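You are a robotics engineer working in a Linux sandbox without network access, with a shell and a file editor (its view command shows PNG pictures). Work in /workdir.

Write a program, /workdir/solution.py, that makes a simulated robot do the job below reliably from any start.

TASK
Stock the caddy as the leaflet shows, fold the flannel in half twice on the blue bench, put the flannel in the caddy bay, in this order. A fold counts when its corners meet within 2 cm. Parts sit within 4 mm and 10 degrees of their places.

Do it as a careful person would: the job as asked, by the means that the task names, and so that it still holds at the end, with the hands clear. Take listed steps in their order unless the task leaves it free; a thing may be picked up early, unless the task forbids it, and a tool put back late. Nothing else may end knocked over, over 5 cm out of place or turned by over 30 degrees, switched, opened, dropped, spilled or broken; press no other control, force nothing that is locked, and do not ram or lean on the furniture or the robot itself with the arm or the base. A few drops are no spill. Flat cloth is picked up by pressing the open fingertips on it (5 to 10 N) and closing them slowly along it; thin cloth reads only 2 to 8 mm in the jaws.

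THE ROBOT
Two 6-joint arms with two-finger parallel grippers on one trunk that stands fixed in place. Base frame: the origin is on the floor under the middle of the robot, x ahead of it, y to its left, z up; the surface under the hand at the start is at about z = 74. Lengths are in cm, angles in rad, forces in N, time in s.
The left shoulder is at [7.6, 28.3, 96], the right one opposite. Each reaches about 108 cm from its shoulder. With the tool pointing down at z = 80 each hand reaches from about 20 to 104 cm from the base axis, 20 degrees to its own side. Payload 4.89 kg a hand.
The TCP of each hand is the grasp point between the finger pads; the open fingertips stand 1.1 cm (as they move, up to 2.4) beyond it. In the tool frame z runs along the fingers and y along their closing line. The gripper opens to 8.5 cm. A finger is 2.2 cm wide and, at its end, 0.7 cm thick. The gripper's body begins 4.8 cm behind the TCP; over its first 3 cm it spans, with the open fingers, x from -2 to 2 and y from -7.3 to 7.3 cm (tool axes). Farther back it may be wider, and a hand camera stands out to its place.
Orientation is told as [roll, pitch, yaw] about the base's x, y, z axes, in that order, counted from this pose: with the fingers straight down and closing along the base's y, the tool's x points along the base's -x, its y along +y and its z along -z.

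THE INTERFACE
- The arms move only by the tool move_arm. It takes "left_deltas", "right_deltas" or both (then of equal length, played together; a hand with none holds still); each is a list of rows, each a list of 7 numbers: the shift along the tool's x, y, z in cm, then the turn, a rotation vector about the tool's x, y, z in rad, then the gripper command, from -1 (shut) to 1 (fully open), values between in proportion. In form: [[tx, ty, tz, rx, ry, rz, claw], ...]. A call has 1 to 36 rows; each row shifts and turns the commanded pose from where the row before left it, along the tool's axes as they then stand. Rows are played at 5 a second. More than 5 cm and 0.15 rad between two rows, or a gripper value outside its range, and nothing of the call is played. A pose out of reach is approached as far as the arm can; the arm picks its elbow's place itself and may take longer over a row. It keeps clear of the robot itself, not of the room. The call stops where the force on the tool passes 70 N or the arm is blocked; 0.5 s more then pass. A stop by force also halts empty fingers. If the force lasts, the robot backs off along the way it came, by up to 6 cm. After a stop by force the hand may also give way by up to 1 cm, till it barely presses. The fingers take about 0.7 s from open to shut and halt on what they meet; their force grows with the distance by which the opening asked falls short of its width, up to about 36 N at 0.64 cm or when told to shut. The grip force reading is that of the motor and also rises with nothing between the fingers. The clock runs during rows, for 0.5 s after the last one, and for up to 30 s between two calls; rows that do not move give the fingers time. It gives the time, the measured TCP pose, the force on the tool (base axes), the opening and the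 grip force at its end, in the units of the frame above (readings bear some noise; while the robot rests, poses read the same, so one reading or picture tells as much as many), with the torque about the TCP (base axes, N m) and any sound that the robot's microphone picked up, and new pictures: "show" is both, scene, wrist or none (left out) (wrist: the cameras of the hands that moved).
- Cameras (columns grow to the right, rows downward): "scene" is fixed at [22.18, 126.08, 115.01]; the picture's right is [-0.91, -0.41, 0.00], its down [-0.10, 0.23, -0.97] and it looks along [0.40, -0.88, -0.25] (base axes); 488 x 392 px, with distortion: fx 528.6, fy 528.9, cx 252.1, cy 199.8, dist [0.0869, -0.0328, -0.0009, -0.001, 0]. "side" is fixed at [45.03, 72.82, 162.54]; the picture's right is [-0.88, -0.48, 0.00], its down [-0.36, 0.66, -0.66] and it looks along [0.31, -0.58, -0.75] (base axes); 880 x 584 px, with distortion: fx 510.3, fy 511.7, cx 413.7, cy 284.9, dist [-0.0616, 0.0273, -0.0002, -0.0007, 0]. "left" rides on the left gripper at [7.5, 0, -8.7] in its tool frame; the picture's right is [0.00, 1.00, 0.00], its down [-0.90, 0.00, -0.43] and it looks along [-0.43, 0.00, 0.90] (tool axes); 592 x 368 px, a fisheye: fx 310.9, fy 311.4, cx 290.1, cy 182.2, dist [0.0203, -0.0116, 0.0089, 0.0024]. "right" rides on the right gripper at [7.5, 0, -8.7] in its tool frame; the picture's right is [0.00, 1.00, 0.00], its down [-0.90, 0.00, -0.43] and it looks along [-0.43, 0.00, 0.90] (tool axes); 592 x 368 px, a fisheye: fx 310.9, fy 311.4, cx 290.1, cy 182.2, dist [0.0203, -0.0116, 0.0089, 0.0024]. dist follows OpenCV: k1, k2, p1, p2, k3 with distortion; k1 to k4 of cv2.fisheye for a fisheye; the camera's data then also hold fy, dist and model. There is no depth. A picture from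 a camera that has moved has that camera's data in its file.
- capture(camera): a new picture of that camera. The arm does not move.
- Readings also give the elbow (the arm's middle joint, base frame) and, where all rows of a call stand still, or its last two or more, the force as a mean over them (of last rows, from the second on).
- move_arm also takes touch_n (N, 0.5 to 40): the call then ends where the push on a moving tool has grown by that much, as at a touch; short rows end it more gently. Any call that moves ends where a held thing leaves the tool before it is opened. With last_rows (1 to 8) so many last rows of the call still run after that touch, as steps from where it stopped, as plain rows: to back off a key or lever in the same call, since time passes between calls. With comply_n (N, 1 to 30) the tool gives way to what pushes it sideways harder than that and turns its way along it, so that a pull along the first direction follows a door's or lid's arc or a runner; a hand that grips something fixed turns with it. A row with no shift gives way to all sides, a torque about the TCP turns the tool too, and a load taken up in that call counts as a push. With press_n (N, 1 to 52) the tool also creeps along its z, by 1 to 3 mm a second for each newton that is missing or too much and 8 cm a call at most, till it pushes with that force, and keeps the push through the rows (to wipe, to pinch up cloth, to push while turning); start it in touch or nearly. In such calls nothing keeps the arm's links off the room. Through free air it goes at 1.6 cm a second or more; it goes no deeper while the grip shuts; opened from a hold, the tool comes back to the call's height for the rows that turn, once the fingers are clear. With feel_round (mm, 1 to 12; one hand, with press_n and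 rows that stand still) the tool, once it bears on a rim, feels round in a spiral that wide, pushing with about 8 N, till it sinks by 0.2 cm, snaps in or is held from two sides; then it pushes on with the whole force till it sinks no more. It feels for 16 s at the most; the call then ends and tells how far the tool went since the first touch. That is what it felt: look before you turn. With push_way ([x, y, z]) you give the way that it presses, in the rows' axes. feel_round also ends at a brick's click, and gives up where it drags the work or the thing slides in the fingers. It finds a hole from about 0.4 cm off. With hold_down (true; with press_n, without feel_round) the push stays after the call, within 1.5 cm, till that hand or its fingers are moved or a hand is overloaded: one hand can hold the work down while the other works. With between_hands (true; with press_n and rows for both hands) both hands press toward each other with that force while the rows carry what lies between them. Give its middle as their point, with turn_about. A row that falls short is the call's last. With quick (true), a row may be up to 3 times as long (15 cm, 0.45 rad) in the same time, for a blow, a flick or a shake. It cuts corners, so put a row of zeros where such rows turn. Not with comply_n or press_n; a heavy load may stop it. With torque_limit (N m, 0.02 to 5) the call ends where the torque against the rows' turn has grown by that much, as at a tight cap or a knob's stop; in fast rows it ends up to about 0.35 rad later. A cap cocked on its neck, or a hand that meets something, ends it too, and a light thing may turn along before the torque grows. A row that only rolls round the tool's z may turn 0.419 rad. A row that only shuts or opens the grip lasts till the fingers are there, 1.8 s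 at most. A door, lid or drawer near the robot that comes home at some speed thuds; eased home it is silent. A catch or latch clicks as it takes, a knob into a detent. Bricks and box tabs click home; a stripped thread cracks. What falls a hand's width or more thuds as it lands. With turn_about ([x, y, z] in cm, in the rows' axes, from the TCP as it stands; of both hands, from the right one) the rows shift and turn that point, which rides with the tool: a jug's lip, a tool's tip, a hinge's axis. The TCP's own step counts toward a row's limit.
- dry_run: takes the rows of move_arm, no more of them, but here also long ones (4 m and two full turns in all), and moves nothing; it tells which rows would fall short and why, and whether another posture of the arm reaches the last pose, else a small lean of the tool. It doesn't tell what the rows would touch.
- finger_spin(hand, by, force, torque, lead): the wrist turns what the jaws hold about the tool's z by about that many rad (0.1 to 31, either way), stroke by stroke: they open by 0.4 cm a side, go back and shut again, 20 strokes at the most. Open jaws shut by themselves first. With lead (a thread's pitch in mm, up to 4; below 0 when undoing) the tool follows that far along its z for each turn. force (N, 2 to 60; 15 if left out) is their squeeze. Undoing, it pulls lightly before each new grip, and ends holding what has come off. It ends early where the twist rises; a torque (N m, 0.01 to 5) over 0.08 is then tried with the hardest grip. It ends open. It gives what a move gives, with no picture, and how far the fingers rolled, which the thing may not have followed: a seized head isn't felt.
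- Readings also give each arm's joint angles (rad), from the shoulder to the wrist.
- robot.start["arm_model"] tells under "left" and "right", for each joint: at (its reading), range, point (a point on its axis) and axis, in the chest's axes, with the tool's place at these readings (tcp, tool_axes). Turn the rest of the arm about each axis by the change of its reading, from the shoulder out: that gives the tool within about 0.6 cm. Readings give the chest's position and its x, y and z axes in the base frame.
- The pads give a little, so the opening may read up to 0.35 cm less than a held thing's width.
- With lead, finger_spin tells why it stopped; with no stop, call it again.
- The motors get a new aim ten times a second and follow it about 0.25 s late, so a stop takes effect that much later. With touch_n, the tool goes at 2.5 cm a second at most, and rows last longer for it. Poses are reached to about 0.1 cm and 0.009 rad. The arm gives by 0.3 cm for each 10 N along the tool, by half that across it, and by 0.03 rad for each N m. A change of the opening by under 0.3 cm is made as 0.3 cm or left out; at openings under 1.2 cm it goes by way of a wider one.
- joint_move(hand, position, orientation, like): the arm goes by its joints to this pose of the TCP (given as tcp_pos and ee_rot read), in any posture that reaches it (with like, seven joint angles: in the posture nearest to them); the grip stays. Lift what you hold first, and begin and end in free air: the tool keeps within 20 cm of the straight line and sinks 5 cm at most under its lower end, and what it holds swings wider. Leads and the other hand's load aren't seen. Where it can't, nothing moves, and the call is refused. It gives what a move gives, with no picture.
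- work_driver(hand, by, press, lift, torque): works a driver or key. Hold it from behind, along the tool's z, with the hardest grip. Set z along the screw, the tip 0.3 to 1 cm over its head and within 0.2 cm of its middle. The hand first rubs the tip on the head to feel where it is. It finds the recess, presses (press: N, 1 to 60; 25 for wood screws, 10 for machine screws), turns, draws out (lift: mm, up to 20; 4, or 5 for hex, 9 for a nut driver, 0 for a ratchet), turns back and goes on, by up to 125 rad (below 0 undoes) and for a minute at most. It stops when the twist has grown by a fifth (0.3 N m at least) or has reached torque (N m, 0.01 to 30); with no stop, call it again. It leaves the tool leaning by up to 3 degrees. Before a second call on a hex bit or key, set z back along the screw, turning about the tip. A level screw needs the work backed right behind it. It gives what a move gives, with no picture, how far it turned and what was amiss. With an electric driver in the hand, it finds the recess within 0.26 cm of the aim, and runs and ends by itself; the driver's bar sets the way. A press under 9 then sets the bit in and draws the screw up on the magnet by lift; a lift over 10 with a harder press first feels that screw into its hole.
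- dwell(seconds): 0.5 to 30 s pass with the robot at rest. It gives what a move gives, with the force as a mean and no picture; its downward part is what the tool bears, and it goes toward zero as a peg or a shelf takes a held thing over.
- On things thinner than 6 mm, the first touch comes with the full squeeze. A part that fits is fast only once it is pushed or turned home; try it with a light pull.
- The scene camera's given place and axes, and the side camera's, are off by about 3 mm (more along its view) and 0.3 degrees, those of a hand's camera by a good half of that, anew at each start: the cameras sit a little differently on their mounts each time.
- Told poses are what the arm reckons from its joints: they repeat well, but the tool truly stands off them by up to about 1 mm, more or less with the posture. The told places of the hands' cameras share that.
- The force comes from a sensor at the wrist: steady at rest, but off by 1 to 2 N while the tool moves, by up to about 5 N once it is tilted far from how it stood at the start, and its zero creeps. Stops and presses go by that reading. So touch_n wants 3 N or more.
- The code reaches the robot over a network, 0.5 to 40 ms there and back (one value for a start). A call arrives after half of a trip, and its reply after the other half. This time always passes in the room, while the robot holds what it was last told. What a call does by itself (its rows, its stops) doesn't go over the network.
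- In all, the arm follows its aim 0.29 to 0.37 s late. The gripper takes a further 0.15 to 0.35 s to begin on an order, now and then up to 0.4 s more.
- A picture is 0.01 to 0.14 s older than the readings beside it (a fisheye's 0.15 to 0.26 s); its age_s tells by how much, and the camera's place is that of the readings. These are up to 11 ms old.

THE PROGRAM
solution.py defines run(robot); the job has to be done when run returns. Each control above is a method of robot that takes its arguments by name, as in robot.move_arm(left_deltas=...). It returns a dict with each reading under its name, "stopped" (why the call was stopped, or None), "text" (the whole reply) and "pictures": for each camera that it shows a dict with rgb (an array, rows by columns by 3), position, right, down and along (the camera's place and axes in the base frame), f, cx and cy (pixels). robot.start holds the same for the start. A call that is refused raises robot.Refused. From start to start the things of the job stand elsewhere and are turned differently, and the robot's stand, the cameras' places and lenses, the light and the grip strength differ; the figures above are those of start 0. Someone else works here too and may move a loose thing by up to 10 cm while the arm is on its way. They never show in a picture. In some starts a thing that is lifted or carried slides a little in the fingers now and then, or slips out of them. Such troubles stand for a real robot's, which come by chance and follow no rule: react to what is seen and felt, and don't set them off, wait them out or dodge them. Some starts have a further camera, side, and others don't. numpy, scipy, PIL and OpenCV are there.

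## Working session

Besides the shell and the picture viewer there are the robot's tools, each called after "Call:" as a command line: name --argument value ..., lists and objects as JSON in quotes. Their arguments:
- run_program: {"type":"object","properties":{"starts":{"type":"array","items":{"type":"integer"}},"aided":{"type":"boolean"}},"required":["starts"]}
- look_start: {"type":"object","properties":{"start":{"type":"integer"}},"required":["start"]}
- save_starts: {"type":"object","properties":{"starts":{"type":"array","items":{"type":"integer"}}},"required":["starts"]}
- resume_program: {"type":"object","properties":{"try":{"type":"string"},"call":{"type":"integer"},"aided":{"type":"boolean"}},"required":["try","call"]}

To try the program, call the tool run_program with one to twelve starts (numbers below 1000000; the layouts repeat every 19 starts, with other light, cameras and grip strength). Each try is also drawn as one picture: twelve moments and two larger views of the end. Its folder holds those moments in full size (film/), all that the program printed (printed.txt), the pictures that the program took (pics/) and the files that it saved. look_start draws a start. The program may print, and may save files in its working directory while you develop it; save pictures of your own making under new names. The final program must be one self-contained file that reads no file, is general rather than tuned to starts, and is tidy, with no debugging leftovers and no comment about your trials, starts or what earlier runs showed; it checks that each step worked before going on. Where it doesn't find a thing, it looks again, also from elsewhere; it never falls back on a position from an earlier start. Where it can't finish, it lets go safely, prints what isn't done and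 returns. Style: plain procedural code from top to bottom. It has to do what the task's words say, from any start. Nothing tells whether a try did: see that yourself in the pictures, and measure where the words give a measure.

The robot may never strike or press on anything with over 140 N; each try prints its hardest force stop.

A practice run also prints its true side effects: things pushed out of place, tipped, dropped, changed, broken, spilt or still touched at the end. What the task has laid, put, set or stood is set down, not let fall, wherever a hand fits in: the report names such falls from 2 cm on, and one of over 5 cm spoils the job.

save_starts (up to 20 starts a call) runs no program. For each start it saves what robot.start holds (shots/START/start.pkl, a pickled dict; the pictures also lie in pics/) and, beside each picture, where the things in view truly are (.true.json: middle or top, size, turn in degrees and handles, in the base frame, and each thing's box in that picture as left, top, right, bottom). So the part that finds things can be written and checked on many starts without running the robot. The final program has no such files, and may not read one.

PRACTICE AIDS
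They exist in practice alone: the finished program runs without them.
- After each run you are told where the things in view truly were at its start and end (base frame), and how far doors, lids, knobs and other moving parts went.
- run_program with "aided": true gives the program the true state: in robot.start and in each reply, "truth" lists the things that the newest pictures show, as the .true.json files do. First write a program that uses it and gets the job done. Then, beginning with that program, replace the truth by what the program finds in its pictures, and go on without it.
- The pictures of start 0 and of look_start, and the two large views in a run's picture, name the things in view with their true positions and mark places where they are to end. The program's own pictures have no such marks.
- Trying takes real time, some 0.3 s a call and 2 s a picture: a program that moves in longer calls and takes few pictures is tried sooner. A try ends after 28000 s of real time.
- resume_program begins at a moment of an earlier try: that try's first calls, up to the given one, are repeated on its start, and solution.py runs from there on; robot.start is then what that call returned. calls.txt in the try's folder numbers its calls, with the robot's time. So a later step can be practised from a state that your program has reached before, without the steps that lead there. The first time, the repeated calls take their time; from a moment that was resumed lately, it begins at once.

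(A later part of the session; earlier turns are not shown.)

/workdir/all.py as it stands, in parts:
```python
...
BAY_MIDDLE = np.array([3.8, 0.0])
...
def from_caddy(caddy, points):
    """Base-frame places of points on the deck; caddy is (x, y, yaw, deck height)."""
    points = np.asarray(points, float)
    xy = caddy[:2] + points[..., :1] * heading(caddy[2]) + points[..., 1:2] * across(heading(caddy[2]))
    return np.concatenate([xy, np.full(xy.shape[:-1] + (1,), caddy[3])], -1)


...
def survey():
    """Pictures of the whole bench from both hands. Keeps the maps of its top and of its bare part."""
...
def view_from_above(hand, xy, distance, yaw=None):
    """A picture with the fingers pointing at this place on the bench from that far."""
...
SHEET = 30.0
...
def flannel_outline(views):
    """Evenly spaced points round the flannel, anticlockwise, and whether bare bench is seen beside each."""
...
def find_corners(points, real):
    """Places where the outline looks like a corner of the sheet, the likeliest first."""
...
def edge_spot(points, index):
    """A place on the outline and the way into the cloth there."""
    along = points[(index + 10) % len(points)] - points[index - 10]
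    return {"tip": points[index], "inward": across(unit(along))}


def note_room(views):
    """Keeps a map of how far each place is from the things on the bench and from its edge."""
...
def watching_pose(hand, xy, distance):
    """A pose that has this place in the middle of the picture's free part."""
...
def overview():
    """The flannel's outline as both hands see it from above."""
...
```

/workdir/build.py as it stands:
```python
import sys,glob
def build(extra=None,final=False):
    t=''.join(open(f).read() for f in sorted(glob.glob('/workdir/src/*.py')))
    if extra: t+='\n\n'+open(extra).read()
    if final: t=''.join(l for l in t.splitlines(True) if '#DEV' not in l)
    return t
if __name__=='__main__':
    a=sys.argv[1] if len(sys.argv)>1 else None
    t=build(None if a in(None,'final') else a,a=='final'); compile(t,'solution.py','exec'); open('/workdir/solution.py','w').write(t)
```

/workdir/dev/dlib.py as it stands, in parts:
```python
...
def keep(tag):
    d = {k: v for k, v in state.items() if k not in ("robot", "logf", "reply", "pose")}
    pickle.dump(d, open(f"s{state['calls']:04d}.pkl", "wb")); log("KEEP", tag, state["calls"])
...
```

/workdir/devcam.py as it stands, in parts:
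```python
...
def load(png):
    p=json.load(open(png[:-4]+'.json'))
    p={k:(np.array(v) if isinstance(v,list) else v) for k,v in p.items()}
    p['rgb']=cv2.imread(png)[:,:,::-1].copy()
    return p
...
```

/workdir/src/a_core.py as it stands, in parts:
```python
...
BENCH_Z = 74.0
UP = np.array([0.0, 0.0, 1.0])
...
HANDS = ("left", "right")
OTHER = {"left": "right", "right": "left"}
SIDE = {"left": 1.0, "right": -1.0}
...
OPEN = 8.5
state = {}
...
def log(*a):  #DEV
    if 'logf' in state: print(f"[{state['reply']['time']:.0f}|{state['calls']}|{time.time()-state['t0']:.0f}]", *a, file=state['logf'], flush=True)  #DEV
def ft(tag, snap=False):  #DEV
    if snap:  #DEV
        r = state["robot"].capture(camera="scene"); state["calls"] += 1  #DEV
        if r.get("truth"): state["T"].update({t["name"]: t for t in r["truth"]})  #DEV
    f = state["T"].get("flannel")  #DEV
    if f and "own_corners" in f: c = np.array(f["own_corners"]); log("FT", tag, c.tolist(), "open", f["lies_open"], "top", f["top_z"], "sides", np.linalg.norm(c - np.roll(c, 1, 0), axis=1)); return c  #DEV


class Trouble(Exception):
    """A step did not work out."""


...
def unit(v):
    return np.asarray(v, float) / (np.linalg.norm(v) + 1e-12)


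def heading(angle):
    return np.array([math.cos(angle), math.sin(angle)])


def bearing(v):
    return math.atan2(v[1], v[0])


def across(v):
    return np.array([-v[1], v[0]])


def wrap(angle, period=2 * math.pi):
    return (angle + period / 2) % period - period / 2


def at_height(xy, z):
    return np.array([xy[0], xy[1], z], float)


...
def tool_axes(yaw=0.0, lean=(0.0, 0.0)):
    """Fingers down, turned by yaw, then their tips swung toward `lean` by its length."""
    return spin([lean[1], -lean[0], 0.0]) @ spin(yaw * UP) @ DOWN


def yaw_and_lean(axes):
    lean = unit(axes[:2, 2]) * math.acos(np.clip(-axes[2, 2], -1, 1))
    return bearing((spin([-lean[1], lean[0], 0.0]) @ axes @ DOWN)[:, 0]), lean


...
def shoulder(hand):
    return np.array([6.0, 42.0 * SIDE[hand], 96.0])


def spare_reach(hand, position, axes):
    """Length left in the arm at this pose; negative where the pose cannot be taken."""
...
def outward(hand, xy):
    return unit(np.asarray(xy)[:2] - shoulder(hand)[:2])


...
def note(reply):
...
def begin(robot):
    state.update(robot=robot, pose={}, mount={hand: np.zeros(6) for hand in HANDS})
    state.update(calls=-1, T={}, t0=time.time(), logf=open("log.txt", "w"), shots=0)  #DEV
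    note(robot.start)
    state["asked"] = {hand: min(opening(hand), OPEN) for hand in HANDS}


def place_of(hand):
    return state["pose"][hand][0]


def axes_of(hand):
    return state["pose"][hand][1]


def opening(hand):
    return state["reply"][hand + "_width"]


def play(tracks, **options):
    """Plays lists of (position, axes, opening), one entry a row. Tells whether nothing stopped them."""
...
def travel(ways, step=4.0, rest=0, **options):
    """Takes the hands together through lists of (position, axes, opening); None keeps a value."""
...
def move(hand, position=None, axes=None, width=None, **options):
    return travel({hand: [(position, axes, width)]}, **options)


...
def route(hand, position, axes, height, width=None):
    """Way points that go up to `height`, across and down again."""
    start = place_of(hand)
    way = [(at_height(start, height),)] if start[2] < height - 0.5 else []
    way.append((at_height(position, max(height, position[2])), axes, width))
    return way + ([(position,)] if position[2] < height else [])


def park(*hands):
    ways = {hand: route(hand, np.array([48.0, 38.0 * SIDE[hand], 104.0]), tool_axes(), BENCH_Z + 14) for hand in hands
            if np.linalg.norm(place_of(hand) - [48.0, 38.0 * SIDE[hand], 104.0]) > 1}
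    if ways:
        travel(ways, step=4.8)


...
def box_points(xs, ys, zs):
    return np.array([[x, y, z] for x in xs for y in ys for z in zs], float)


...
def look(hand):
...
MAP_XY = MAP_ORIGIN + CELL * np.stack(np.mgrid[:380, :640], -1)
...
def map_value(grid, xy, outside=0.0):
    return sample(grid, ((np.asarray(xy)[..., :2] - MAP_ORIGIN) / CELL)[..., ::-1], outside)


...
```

View /workdir/v/a.png

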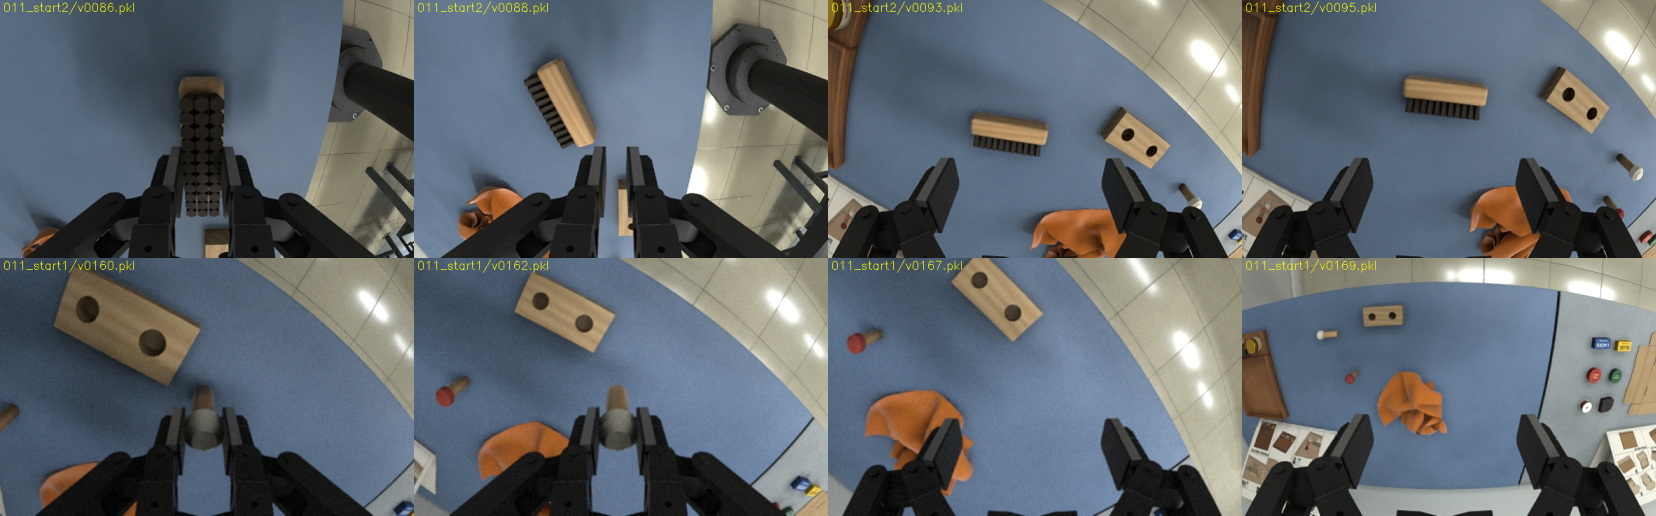

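```bash
cd /workdir && cp -r src src_old1 && cat > src/f_spread.py <<'EOF'
# ---------------------------------------------------------------- handling the flannel

TIP = 2.4
LIP = 0.9
NIP = 2.4
HANG = 32.0
AHEAD = np.array([1.0, 0.0])


def tip_of(hand):
    return place_of(hand) + TIP * axes_of(hand)[:, 2]


def yaw_of(hand):
    return yaw_and_lean(axes_of(hand))[0]


def holds(hand):
    return state["asked"][hand] == 0 and opening(hand) > 0.08


def tip_pose(hand, xy, height, yaw):
    """The pose that has the fingertips there, leaning outward no more than the arm needs."""
    away = outward(hand, xy)
    for short in range(30):
        for lean in np.arange(0.0, min(0.6 + 0.03 * height, 1.1), 0.02):
            axes = tool_axes(yaw, lean * away)
            position = at_height(xy[:2] - short * away, BENCH_Z + height) - TIP * axes[:, 2]
            if spare_reach(hand, position, axes) > 1.5:
                return position, axes
    raise Trouble("the flannel is out of reach")


def carry(ways, step=2.5, rest=1):
    """Takes the fingertips through lists of (xy, height over the bench, yaw), and checks that the flannel came along."""
    arrived = travel({hand: [tip_pose(hand, *point) for point in way] for hand, way in ways.items()}, step=step, rest=rest)
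    if not all(holds(hand) for hand in ways):
        raise Trouble("the flannel slipped out of the fingers")
    if not arrived:
        raise Trouble("an arm was stopped while it carried the flannel")


def pinch_axes(hand, spot, yaw_wish=0.0):
    """Tool axes that close along the way into the cloth, as nearly as the arm can. None if it is out of reach."""
    best = (math.inf, None)
    for turn in np.radians(np.arange(-40, 41, 10)):
        for flip in (-math.pi / 2, math.pi / 2):
            yaw = wrap(bearing(spot["inward"]) + flip + turn)
            along = heading(yaw) * np.sign(heading(yaw) @ outward(hand, spot["tip"]))
            for lean in np.arange(0.0, 0.51, 0.05):
                axes = tool_axes(yaw, lean * along)
                position = at_height(spot["tip"] + 2.5 * spot["inward"], BENCH_Z + 3) - TIP * axes[:, 2]
                if abs(yaw) < 2.7 and spare_reach(hand, position, axes) > 1.0:
                    cost = abs(turn) + 2 * lean + 0.1 * abs(yaw - yaw_wish)
                    if cost < best[0]:
                        best = (cost, axes)
                    break
    return best[1]


def look_closely(hand, spot):
    """The same spot of the outline, as the hand sees it from near."""
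    points, real = flannel_outline([look(hand)])
    if "apex" in spot:
        alike = [corner for corner in find_corners(points, real)
                 if np.linalg.norm(corner["tip"] - spot["tip"]) < 2.0 and corner["inward"] @ spot["inward"] > 0.8]
        if alike:
            return {**spot, **alike[0]}
    distance = np.linalg.norm(points - spot["tip"], axis=1) + 10 * ~real
    if distance.min() > 2.5:
        raise Trouble("the flannel is not where it was")
    return {**spot, "tip": points[distance.argmin()]}


def hover(spots, axes):
    """Brings the hands over their spots and gives these as seen from there."""
    yaws = {hand: yaw_and_lean(axes[hand])[0] for hand in spots}
    travel({hand: [(*tip_pose(hand, spot["tip"] + 2.5 * heading(yaws[hand]) + spot["inward"], 11.0, yaws[hand]), 5.0)]
            for hand, spot in spots.items()}, rest=2)
    return {hand: look_closely(hand, spot) for hand, spot in spots.items()}


def pinch(hand, spot, axes, width=NIP, lip=LIP, press=6.0):
    """Presses both fingertips on the cloth just inside its edge and draws the outer one up to the inner one."""
    inner = np.sign(axes[:2, 1] @ spot["inward"])
    closing = at_height(unit(axes[:2, 1]) * inner, 0.0)
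    low = at_height(spot["tip"] + (lip + width / 2) * spot["inward"], BENCH_Z) - TIP * axes[:, 2]
    move(hand, low + UP * 4.0, axes, width, step=2.5)
    move(hand, low - UP * 0.8, axes, step=0.4, touch_n=4.0)
    start = place_of(hand)
    widths = [width, width, *np.linspace(width, 0.9, int(width / 0.5))[1:], 0.0, 0.0, 0.0]
    play({hand: [(start + closing * (width - opened) / 2, axes, opened) for opened in widths]}, press_n=press)
    log("PINCH", hand, spot["tip"], width, "h", round(start[2] - low[2], 2), "w", opening(hand), state["reply"][hand + "_grip_force"], "ypl", np.r_[yaw_and_lean(axes)])  #DEV
    state["pinch", hand] = {"inner": inner, "width": width, "depth": lip + width, "inward": spot["inward"]}
    return 0.08 < opening(hand) < 1.6


def take(spots, yaw_wishes, width=NIP):
    """Pinches the flannel at a spot for each hand. Where that fails it looks again and takes a wider pinch."""
    axes = {hand: pinch_axes(hand, spot, yaw_wishes[hand]) for hand, spot in spots.items()}
    for hand, spot in hover(spots, axes).items():
        for wider in (0.0, 1.0, 2.2):
            if wider:
                travel({hand: [(None, None, width + wider), (place_of(hand) + UP * 3.0,)]}, rest=1)
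                spot = hover({hand: spot}, axes)[hand]
            if pinch(hand, spot, axes[hand], width + wider):
                break
        else:
            raise Trouble("the fingers did not catch the flannel")


def rise(*hands):
    """Takes the fingers off the cloth, wide open so that none of it stays on them."""
    travel({hand: [(place_of(hand) + UP * 2.0,), (place_of(hand) + UP * 3.5, None, 5.0)] for hand in hands}, step=1.0)
    travel({hand: [(*tip_pose(hand, tip_of(hand), 12.0, yaw_of(hand)), OPEN)] for hand in hands}, step=2.5)


def release(*hands):
    travel({hand: [(None, None, 1.5), (None, None, 3.0)] for hand in hands}, rest=2)
    rise(*hands)


def unpinch(*hands):
    """Presses each held tuck on the bench and strokes it flat again, by moving the outer finger outward."""
    for hand in hands:
        axes, grip = axes_of(hand), state["pinch", hand]
        closing = at_height(unit(axes[:2, 1]) * grip["inner"], 0.0)
        move(hand, place_of(hand) - UP * (tip_of(hand)[2] - BENCH_Z + 0.5), axes, step=0.3, touch_n=3.0)
        start, width = place_of(hand), grip["width"] + 0.6
        widths = [0.0, 0.0, *np.linspace(0.7, width, int(width / 0.55)), width, width]
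        play({hand: [(start - closing * opened / 2, axes, opened) for opened in widths]}, press_n=4.0)
        move(hand, place_of(hand) + UP * 1.5, axes, step=0.8)
    rise(*hands)


def best_place(footprint, sweep, reached):
    """Where a footprint lies clear and on the bench, with a clear sweep, and each hand reaches its point of it."""
    places = MAP_XY[::4, ::4].reshape(-1, 2)
    places = places[map_value(state["inside"], places, -9.0) > 0]
    room = map_value(state["room"], places[:, None] + np.vstack([footprint, sweep]), 9.0).min(1)
    inside = map_value(state["inside"], places[:, None] + footprint, -9.0).min(1)
    far = np.max([np.linalg.norm(places + offset - shoulder(hand)[:2], axis=1) for hand, offset in reached], 0)
    score = np.minimum(room, 5.0) + 2 * np.minimum(inside, 4.0) - 0.02 * far - 0.2 * np.maximum(far - 88, 0) - 2 * np.maximum(far - 97, 0)
    log("place", places[score.argmax()], room[score.argmax()], inside[score.argmax()], far[score.argmax()])  #DEV
    return places[score.argmax()]


def strip(way, runs, half_widths):
    """Points that cover a shape which lies along `way` and has these half widths."""
    return np.array([run * way + side * across(way) for run in np.linspace(runs[0], runs[-1], 2 + int((runs[-1] - runs[0]) / 2))
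                     for side in np.linspace(-1, 1, 11) * np.interp(run, runs, half_widths)])


def yaw_toward(hand, way):
    """The yaw, near the present one, that has the held cloth's interior lie along `way`."""
    yaw = wrap(bearing(way) - state["pinch", hand]["inner"] * math.pi / 2)
    return yaw if abs(yaw) < 2.2 else wrap(yaw + math.pi)


def draw_out(hand):
    """Lifts the flannel until it hangs free and lays it down drawn out long, across the bench. Gives the way it trails."""
    way = heading(1.35 * SIDE[hand])
    footprint = strip(way, (-38, -24, 0), (4, 9, 3))
    end = best_place(footprint, footprint, [(hand, np.zeros(2)), (hand, -22 * way), (OTHER[hand], -32 * way)])
    state["flannel"] = end - 17 * way
    yaw = yaw_toward(hand, -way)
    carry({hand: [(tip_of(hand), 18.0, yaw_of(hand)), (end - 18 * way, 42.0, yaw), (end - 41 * way, 42.0, yaw)]}, step=3.5, rest=2)
    ft("hang", True)  #DEV
    carry({hand: [(end - 22 * way, 21.0, yaw), (end - 4 * way, 4.0, yaw), (end, 1.0, yaw)]})
    return -way


def span_held():
    return np.linalg.norm(tip_of("left") - tip_of("right"))


def pair_way(points, span, yaws):
    """Ways for two hands that hold the flannel `span` apart, from (xy of their middle, height)."""
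    return {hand: [(xy + [0.0, SIDE[hand] * span / 2], height, yaws[hand]) for xy, height in points] for hand in HANDS}


def lift_pair():
    """Lifts the flannel with both hands, side by side, and pulls it taut between them. Gives the span and the hands' yaws."""
    turn = math.pi / 2 - bearing(tip_of("left") - tip_of("right"))
    yaws = {hand: np.clip(yaw_of(hand) + turn, -2.4, 2.4) for hand in HANDS}
    span = span_held() - 1.0
    over = state["lane"] + 12 * AHEAD
    middle = (tip_of("left") + tip_of("right"))[:2] / 2
    ways = pair_way([((middle + over) / 2, 26.0), (over, HANG + 1)], span, yaws)
    carry({hand: [(tip_of(hand)[:2] + 0.1 * (middle - tip_of(hand)[:2]), 7.0, yaw_of(hand))] + ways[hand] for hand in HANDS}, step=3.0)
    travel({hand: [tip_pose(hand, *way[0])] for hand, way in pair_way([(over, HANG + 1)], 44.0, yaws).items()}, step=0.25, touch_n=3.0)
    log("SPAN", span + 1.0, "->", span_held(), "w", [opening(h) for h in HANDS], yaws)  #DEV
    return span_held() - 1.0, yaws


def lay_out(span, yaws, way, sheet):
    """Drags the hanging flannel onto the bench along `way`, as a whole sheet or as a triangle."""
    depth = 28.0 if sheet else 25.0
    footprint = strip(way, (-depth, -depth / 4, 3.0), (15.0, 15.0, 15.0) if sheet else (9.0, span / 2 + 5, span / 2 + 3))
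    reached = [(hand, np.array([0.0, SIDE[hand] * span / 2]) - run * way) for hand in HANDS for run in (0.0, depth - 2)]
    end = best_place(footprint, footprint - 4.0 * way, reached)
    state["flannel"] = end - depth / 2 * way
    carry(pair_way([(end - (depth + 6) * way, HANG)], span, yaws), step=3.0, rest=3)
    ft("hang", True)  #DEV
    carry(pair_way([(end - 19 * way, 16.5), (end - 3 * way, 3.5), (end + 0.5 * way, 2.0), (end, 0.9)], span, yaws), step=2.0)


def free_edges(points, real):
    """Spots on the outline that keep off its corners, so that no corner gets creased."""
    tips = np.array([corner["tip"] for corner in find_corners(points, real)] + [[0.0, 0.0]])
    return [edge_spot(points, index) for index in range(0, len(points), 10)
            if real[np.arange(index - 10, index + 10) % len(real)].all() and np.linalg.norm(tips - points[index], axis=1).min() > 4.0]


def within_reach(hand, spot):
    clear = min(map_value(state[name], spot["tip"][None])[0] for name in ("room", "inside")) > 1.5
    return clear and SIDE[hand] * spot["tip"][1] > -28 and pinch_axes(hand, spot) is not None


def beside(corner):
    """A place on the straighter of a corner's two edges, well clear of its tip."""
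    return corner["apex"] + 7.0 * corner["arms"][np.argmax(corner["lengths"])]


def nearest_spot(hand, points, real, aim):
    spots = sorted(free_edges(points, real), key=lambda spot: np.linalg.norm(spot["tip"] - aim))
    return next((spot for spot in spots if within_reach(hand, spot)), None)


def spread(points, real):
    """Takes the flannel near two opposite corners and lays it down with one fold, so that corners stand out."""
    corners = find_corners(points, real)
    aim = beside(corners[0]) if corners else points[points[:, 0].argmin()]
    hand = "left" if aim[1] > -5 else "right"
    spot = nearest_spot(hand, points, real, aim) or nearest_spot(hand := OTHER[hand], points, real, aim)
    for tries_left in (2, 1, 0):
        if spot is None:
            raise Trouble("no edge of the flannel is in reach")
        park(OTHER[hand])
        take({hand: spot}, {hand: 0.0}, 3.0)
        way, held, hand = draw_out(hand), tip_of(hand)[:2], OTHER[hand]
        travel({hand: [(*watching_pose(hand, held + 30 * way, 32.0), OPEN)]}, step=4.8, rest=2)
        points, real = flannel_outline([look(hand)])
        farthest = points[((points - held) @ way).argmax()]
        corners = [corner for corner in find_corners(points, real) if np.linalg.norm(corner["tip"] - farthest) < 3.0]
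        spot = nearest_spot(hand, points, real, beside(corners[0]) if corners else farthest - 5.0 * way)
        length = np.linalg.norm(farthest - held)
        log("KITE", length, farthest, [(c["tip"], round(c["score"], 1), c["lengths"]) for c in corners], spot and spot["tip"]); ft("kite")  #DEV
        if spot is not None and length > (31 if tries_left else 26):
            break
        release(OTHER[hand])
    else:
        raise Trouble("the flannel does not draw out")
    take({hand: spot}, {hand: 0.0}, 3.0)
    lay_out(*lift_pair(), AHEAD, sheet=False)
    release(*HANDS)


def lower_flannel():
    """After a mishap: lays down what the hands still hold and takes them up."""
    holding = [hand for hand in HANDS if holds(hand)]
    empty = [hand for hand in HANDS if hand not in holding]
    if empty:
        travel({hand: [(None, None, 3.0)] for hand in empty if state["asked"][hand] < 3.0} or {empty[0]: [()]}, rest=2)
        travel({hand: [(*tip_pose(hand, tip_of(hand), max(tip_of(hand)[2] - BENCH_Z, 12.0), yaw_of(hand)), OPEN)] for hand in empty}, step=2.0)
        park(*empty)
    if holding and tip_of(holding[0])[2] > BENCH_Z + 4:
        state["flannel"] = state["lane"] + 12 * AHEAD
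        apart = min(span_held(), 26.0) / 2 * (len(holding) - 1)
        travel({hand: [tip_pose(hand, state["lane"] + [run, apart * SIDE[hand]], height, yaw_of(hand))
                       for run, height in ((6.0, HANG), (20.0, 3.0))] for hand in holding}, step=2.5)
    if holding:
        release(*holding)


EOF
cat > src/g_fold.py <<'EOF'
# ---------------------------------------------------------------- folding the flannel

def edge_pairs(points, real):
    """A corner and the farthest place of an edge that starts at it, as (merit, the two spots, whether both are corners)."""
    corners, pairs = find_corners(points, real), []
    for corner in corners:
        for index, arm in enumerate(corner["arms"]):
            if corner["score"] < 0.2 or corner["lengths"][index] < 3.5:
                continue
            for other in corners:
                gap = other["apex"] - corner["apex"]
                if abs(np.linalg.norm(gap) - SHEET + 0.6) < 1.5 and unit(gap) @ arm > 0.96 and unit(gap) @ other["arms"][1 - index] < -0.96:
                    pairs.append((corner["score"] + 2.0 + other["score"], (corner, other), True))
            run, off = (points - corner["apex"]) @ arm, (points - corner["apex"]) @ across(arm)
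            facing = np.array([across(unit(way)) for way in np.roll(points, -10, 0) - np.roll(points, 10, 0)]) @ corner["arms"][1 - index]
            onward = real & (np.abs(off) < 0.4 + 0.05 * run) & (facing > 0.9) & (run < SHEET - 5)
            if onward.any() and run[onward].max() > 20:
                far = np.argmax(run * onward)
                pairs.append((corner["score"] + 0.1 * (run[far] - SHEET), (corner, edge_spot(points, far)), False))
    return pairs


def choose_pair(points, real, trailing):
    """The best two spots of one edge that the hands can take: (spots, the way into the cloth along x, both are corners)."""
    flat = cv2.contourArea(points.astype(np.float32)) > 0.9 * SHEET ** 2
    choices = []
    for merit, pair, corners in edge_pairs(points, real):
        spots = dict(zip(HANDS, sorted(pair, key=lambda spot: -spot["tip"][1])))
        gap = spots["left"]["tip"] - spots["right"]["tip"]
        inward = AHEAD * np.sign(-across(gap) @ (pair[0]["inward"] + pair[1]["inward"]))
        if gap[1] > 15 and all(within_reach(hand, spot) for hand, spot in spots.items()):
            choices.append((merit + (3.0 * inward[0] if flat else -1.0 * inward @ trailing), spots, inward, corners))
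    choices.sort(key=lambda choice: -choice[0])
    log("choices", flat, round(cv2.contourArea(points.astype(np.float32))), [(round(c[0], 1), c[1]["left"]["tip"], c[1]["right"]["tip"], c[2][0], c[3]) for c in choices[:4]])  #DEV
    return choices[0][1:] if choices else None


def lay_half(near, way, offsets, yaws):
    """Lays the hanging flannel down along `way` from `near` on, and brings its held end most of the way back."""
    def ways(*points):
        return {hand: [(near + run * way + offsets[hand], height, yaws[hand]) for run, height in points] for hand in offsets}

    carry(ways((-6.0, HANG - 1)), step=3.0, rest=3)
    ft("hang", True)  #DEV
    carry(ways((10.0, 17.0), (22.0, 7.0)), step=2.0)
    ft("laid", True)  #DEV
    carry(ways((19.0, 9.0), (14.0, 10.5), (8.5, 8.0)), step=1.5, rest=2)


def lower_corner(hand, expected, inward):
    """The corner of the lower layer that the hand sees near this place, or None."""
    found = [corner for corner in find_corners(*flannel_outline([look(hand)]))
             if np.linalg.norm(corner["apex"] - expected) < 6.0 and corner["inward"] @ inward > 0.85]
    log("target", hand, expected, [(c["apex"], round(c["score"], 1), round(c["blunt"], 1), round(c["angle"], 2)) for c in found]); ft("half way")  #DEV
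    return found[0] if found else None


def bring_down(ends, way, yaws):
    """Lowers the held end onto these places and lets go of it."""
    carry({hand: [(end + 2.5 * way, 5.0, yaws[hand]), (end - 0.6 * way, 2.2, yaws[hand]), (end, 0.9, yaws[hand])]
           for hand, end in ends.items()}, step=1.2)
    log("ends", ends); ft("down", True)  #DEV
    unpinch(*ends)


def fold_sheet(span, yaws):
    """Folds the flannel that hangs by two corners. Tells whether its other two corners were where they belong."""
    offsets = {hand: np.array([0.0, SIDE[hand] * span / 2]) for hand in HANDS}
    near = state["lane"]
    state["flannel"] = near + 8 * AHEAD
    lay_half(near, AHEAD, offsets, yaws)
    corners = {hand: lower_corner(hand, near + [0.0, SIDE[hand] * SHEET / 2], unit([1.0, -SIDE[hand]])) for hand in HANDS}
    if None in corners.values() or abs(np.linalg.norm(corners["left"]["apex"] - corners["right"]["apex"]) - SHEET + 0.5) > 1.6:
        carry(pair_way([(near + 12 * AHEAD, HANG)], span, yaws), step=3.0)
        return False
    middle = (corners["left"]["apex"] + corners["right"]["apex"]) / 2
    along = unit(corners["left"]["apex"] - corners["right"]["apex"])
    way = -across(along)
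    ends = {hand: middle + SIDE[hand] * along * (span + 0.4) / 2 + way * state["pinch", hand]["depth"] * math.sqrt(0.5) for hand in HANDS}
    bring_down(ends, way, {hand: yaws[hand] + bearing(way) for hand in HANDS})
    return True


def fit_box(points):
    """The rectangle that the outline follows: its middle, the way of its sides that lie nearest to y, its sizes across and along that."""
    (x, y), _, degrees = cv2.minAreaRect(points.astype(np.float32))
    along = heading(math.pi / 2 + wrap(math.radians(degrees), math.pi / 2))
    frame = np.array([-across(along), along])
    local = (points - [x, y]) @ frame.T
    half = np.abs(local).max(0)
    sides = np.array([[np.median(local[(sign * local[:, axis] > half[axis] / 2) & (np.abs(local[:, 1 - axis]) < 0.7 * half[1 - axis]), axis])
                       for sign in (-1, 1)] for axis in (0, 1)])
    return np.array([x, y]) + sides.mean(1) @ frame, along, sides[:, 1] - sides[:, 0]


def check_fold(size):
    """Looks whether the flannel lies as a neat rectangle of this size, and gives that."""
    points, _ = overview()
    middle, along, sizes = fit_box(points)
    corners = middle + box_points(*[(-side / 2, side / 2) for side in sizes], (0,))[:, :2] @ np.array([-across(along), along])
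    gaps = [np.linalg.norm(points - corner, axis=1).min() for corner in corners]
    log("BOX", middle, along, sizes, np.array(gaps))  #DEV
    if np.abs(sizes - size).max() > 1.8 or max(gaps) > 2.5:
        raise Trouble("the fold is not neat")
    return middle, along, sizes


def first_fold():
    """Spreads the flannel until two neighbouring corners lie free, and folds it by them."""
    trailing, lifts = -AHEAD, 0
    for _ in range(6):
        points, real = overview()
        choice = choose_pair(points, real, trailing) if lifts < 3 else None
        keep("round")  #DEV
        if choice is None:
            spread(points, real)
            trailing, lifts = -AHEAD, 0
            continue
        spots, inward, corners = choice
        turn = bearing(spots["left"]["tip"] - spots["right"]["tip"]) - math.pi / 2
        take(spots, {hand: turn + SIDE[hand] * inward[0] * math.pi / 4 for hand in HANDS})
        span, yaws = lift_pair()
        whole = span + 1.0 + sum(state["pinch", hand]["depth"] for hand in HANDS) * math.sqrt(0.5)
        if corners and inward[0] > 0 and abs(whole - SHEET) < 1.5 and fold_sheet(span, yaws):
            return check_fold((SHEET / 2, SHEET))
        lay_out(span, yaws, -inward, sheet=True)
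        unpinch(*HANDS)
        trailing, lifts = inward, lifts + 1
    raise Trouble("the flannel does not spread")


def second_fold(middle, along, sizes):
    """Takes both layers at the middle of the right end, and folds that end onto the other one."""
    way = across(AHEAD)
    park("left")
    take({"right": {"tip": middle - along * sizes[1] / 2, "inward": along}}, {"right": 0.0}, 3.0)
    inside = (tip_of("right")[:2] - middle) @ -across(along) + sizes[0] / 2
    yaw = yaw_toward("right", way)
    half = strip(way, (0.0, 16.0), (8.0, 8.0))
    near = best_place(half, strip(way, (-6.0, 22.0), (9.0, 9.0)), [("right", 22 * way), ("left", -5 * way)])
    state["flannel"] = near + 8 * way
    held = tip_of("right")[:2]
    carry({"right": [(held + 4 * along, 9.0, yaw_of("right")), (held + 12 * along, HANG - 1, yaw)]}, step=3.0)
    lay_half(near, way, {"right": np.zeros(2)}, {"right": yaw})
    corner = lower_corner("right", near - inside * AHEAD, unit(AHEAD + way))
    if corner is None:
        raise Trouble("the flannel's lower end is not square")
    way = heading(bearing(corner["inward"]) + math.pi / 4)
    end = corner["apex"] - inside * across(way) + state["pinch", "right"]["depth"] * way
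    bring_down({"right": end}, way, {"right": yaw_toward("right", way)})
    return check_fold((SHEET / 2, SHEET / 2))


def put_in_bay(middle, along, sizes):
    """Takes the folded flannel by its four corners, so that they stay together, and lays it in the middle of the bay."""
    inward = unit(along - across(along))
    corner = middle - sizes[1] / 2 * along + sizes[0] / 2 * across(along)
    park("left")
    take({"right": {"tip": corner, "apex": corner, "inward": inward}}, {"right": -math.pi / 4}, 3.0)
    bay, floor = from_caddy(state["caddy"], BAY_MIDDLE)[:2], 0.5
    way = heading(state["caddy"][2] - math.pi / 4)
    length = np.linalg.norm(sizes) - state["pinch", "right"]["depth"]
    end = bay + (length - np.linalg.norm(sizes) / 2) * way
    yaw, held = yaw_toward("right", -way), tip_of("right")[:2]
    carry({"right": [(held + 3 * inward, 7.0, yaw_of("right")), (held + 9 * inward, length + 7, yaw_of("right"))]}, step=2.0)
    ft("lifted", True)  #DEV
    carry({"right": [(end - (length + 1) * way, length + 7, yaw), (end - (length + 1) * way, length + 2, yaw)]}, step=2.0, rest=3)
    ft("over bay", True)  #DEV
    carry({"right": [(end - 0.55 * length * way, floor + 0.62 * length, yaw), (end - 2 * way, floor + 3.5, yaw),
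                     (end + 0.5 * way, floor + 2.4, yaw), (end, floor + 1.4, yaw)]}, step=1.5)
    ft("in bay", True)  #DEV
    unpinch("right")
    view_from_above("right", bay, 22.0)
    ft("END")  #DEV


def find_flannel():
    views = survey()
    note_room(views)
    points, _ = flannel_outline(views)
    state["flannel"] = points.mean(0)
    state["lane"] = best_place(strip(AHEAD, (0.0, 16.0), (15.0, 15.0)), strip(AHEAD, (-4.0, 20.0), (15.0, 15.0)),
                               [(hand, np.array([20.0, SIDE[hand] * 13])) for hand in HANDS])


def fold_and_stow():
    find_flannel()
    for _ in range(3):
        try:
            box = first_fold()
            state["box"] = box; keep("fold 1")  #DEV
            box = second_fold(*box)
            state["box"] = box; keep("fold 2")  #DEV
            put_in_bay(*box)
            return
        except Trouble as trouble:
            log("TROUBLE", trouble)  #DEV
            lower_flannel()
    raise Trouble("the flannel is not folded and in the bay")


EOF
python3 - <<'EOF'
s=open('src/a_core.py').read()
s=s.replace('''    ways = {hand: route(hand, np.array([48.0, 38.0 * SIDE[hand], 104.0]), tool_axes(), BENCH_Z + 14) for hand in hands
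            if np.linalg.norm(place_of(hand) - [48.0, 38.0 * SIDE[hand], 104.0]) > 1}
''','''    rests = {hand: np.array([46.0, 50.0 * SIDE[hand], 104.0]) for hand in hands}
    ways = {hand: route(hand, rest, tool_axes(), BENCH_Z + 14) for hand, rest in rests.items() if np.linalg.norm(place_of(hand) - rest) > 1}
''')
s=s.replace('''class Trouble(Exception):''','''def keep(tag):  #DEV
    pickle.dump({k: v for k, v in state.items() if k not in ("robot", "logf", "reply", "pose", "t0")}, open(f"s{state['calls']:04d}.pkl", "wb")); log("KEEP", tag, state["calls"])  #DEV
def restore(robot, path):  #DEV
    begin(robot); state.update(pickle.load(open("/workdir/runs/" + path, "rb"))); note(robot.start); state["calls"] -= 1  #DEV
class Trouble(Exception):''')
s=s.replace('''if f and "own_corners" in f: c = np.array(f["own_corners"]); log("FT", tag, c.tolist(), "open", f["lies_open"], "top", f["top_z"], "sides", np.linalg.norm(c - np.roll(c, 1, 0), axis=1)); return c  #DEV''',
'''if f and "own_corners" in f: c = np.array(f["own_corners"]); log("FT", tag, c.tolist(), "open", f["lies_open"], "top", f["top_z"], "sides", np.linalg.norm(c - np.roll(c, 1, 0), axis=1).round(1), np.linalg.norm(c[:2] - c[2:], axis=1).round(1)); return c  #DEV''')
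open('src/a_core.py','w').write(s)
EOF
cat > dev/m3.py <<'EOF'
def run(robot):
    begin(robot); state["calls"] = 200
    state["caddy"] = np.array([82.4, -43.2, 0.0, 76.3])
    try:
        fold_and_stow()
    except Trouble as t:
        log('END', t); print('END', t)
EOF
python3 build.py dev/m3.py
```

```text
(no output)
```

Call:
resume_program --try "005_start0" --call 200 --aided true

```text
start 0: the program crashed; ended at 431 s after 72 calls; force stops 0; side effects: flannel is still touched; picture: runs/013_start0/film.png
truly, at the start (base frame, cm): cream jar middle [77.6, 42.9, 76.3], turned -107.0 degrees; welt brush middle [89.7, 31.7, 75.9], turned -58.0 degrees; suede eraser middle [73.2, 13.4, 75.7], turned 69.0 degrees; white dauber middle [62.6, 19.9, 76.9], turned -127.0 degrees; red dauber middle [77.7, 27.4, 76.9], turned 180.0 degrees; flannel middle [91.1, 15.1, 75.8], its own corners [[97.4, 22.6, 74.4], [95.0, 13.3, 74.1], [95.9, 4.3, 76.1], [80.1, 21.1, 74.1]], 28% lying open; blue bench top [94.7, -9.7, 74.0], turned -90.0 degrees; caddy bay top [86.2, -43.2, 74.5], turned -90.0 degrees; dauber block middle [67.2, 7.3, 75.0], turned -90.0 degrees; shine caddy middle [82.4, -43.2, 75.5], turned -90.0 degrees
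truly, at the end (base frame, cm): cream jar middle [70.9, -35.3, 76.8], turned -137.0 degrees; welt brush middle [72.9, -44.5, 76.4], turned -90.0 degrees; suede eraser middle [68.9, -44.3, 76.2], turned 90.0 degrees; white dauber middle [69.0, -51.7, 77.3], turned -142.0 degrees; red dauber middle [72.9, -51.7, 77.3], turned 156.0 degrees; flannel middle [83.0, -10.5, 75.2], its own corners [[77.2, 5.5, 74.2], [80.6, 0.9, 74.3], [79.4, -26.7, 74.1], [88.0, -14.7, 74.1]], 35% lying open; blue bench top [94.7, -9.7, 74.0], turned -90.0 degrees; caddy bay top [86.2, -43.2, 74.5], turned -90.0 degrees; shine caddy middle [82.4, -43.2, 75.5], turned -90.0 degrees; dauber block middle [67.2, 7.3, 75.0], turned -90.0 degrees; leaflet middle [111.4, -44.8, 87.3], turned -93.0 degrees
Traceback (most recent call last):
  File "solution.py", line 1495, in fold_and_stow
    box = first_fold()
  File "solution.py", line 1421, in first_fold
    spread(points, real)
    ~~~~~~^^^^^^^^^^^^^^
  File "solution.py", line 1284, in spread
    take({hand: spot}, {hand: 0.0}, 3.0)
    ~~~~^^^^^^^^^^^^^^^^^^^^^^^^^^^^^^^^
  File "solution.py", line 1135, in take
    spot = hover({hand: spot}, axes)[hand]
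           ~~~~~^^^^^^^^^^^^^^^^^^^^
  File "solution.py", line 1110, in hover
    return {hand: look_closely(hand, spot) for hand, spot in spots.items()}
                  ~~~~~~~~~~~~^^^^^^^^^^^^
  File "solution.py", line 1101, in look_closely
    raise Trouble("the flannel is not where it was")
<run_path>.Trouble: the flannel is not where it was

During handling of the above exception, another exception occurred:

Traceback (most recent call last):
  File "solution.py", line 1513, in run
    fold_and_stow()
    ~~~~~~~~~~~~~^^
  File "solution.py", line 1503, in fold_and_stow
    lower_flannel()
    ~~~~~~~~~~~~~^^
  File "solution.py", line 1294, in lower_flannel
    travel({hand: [(None, None, 3.0)] for hand in empty if state["asked"][hand] < 3.0} or {empty[0]: [()]}, rest=2)
    ~~~~~~^^^^^^^^^^^^^^^^^^^^^^^^^^^^^^^^^^^^^^^^^^^^^^^^^^^^^^^^^^^^^^^^^^^^^^^^^^^^^^^^^^^^^^^^^^^^^^^^^^^^^^^^^
  File "solution.py", line 184, in travel
    tracks[hand].append((mix[:3], tool_axes(mix[3], mix[4:]), goals[hand][2]))
                                                              ~~~~~~~~~~~^^^
IndexError: list index out of range
```

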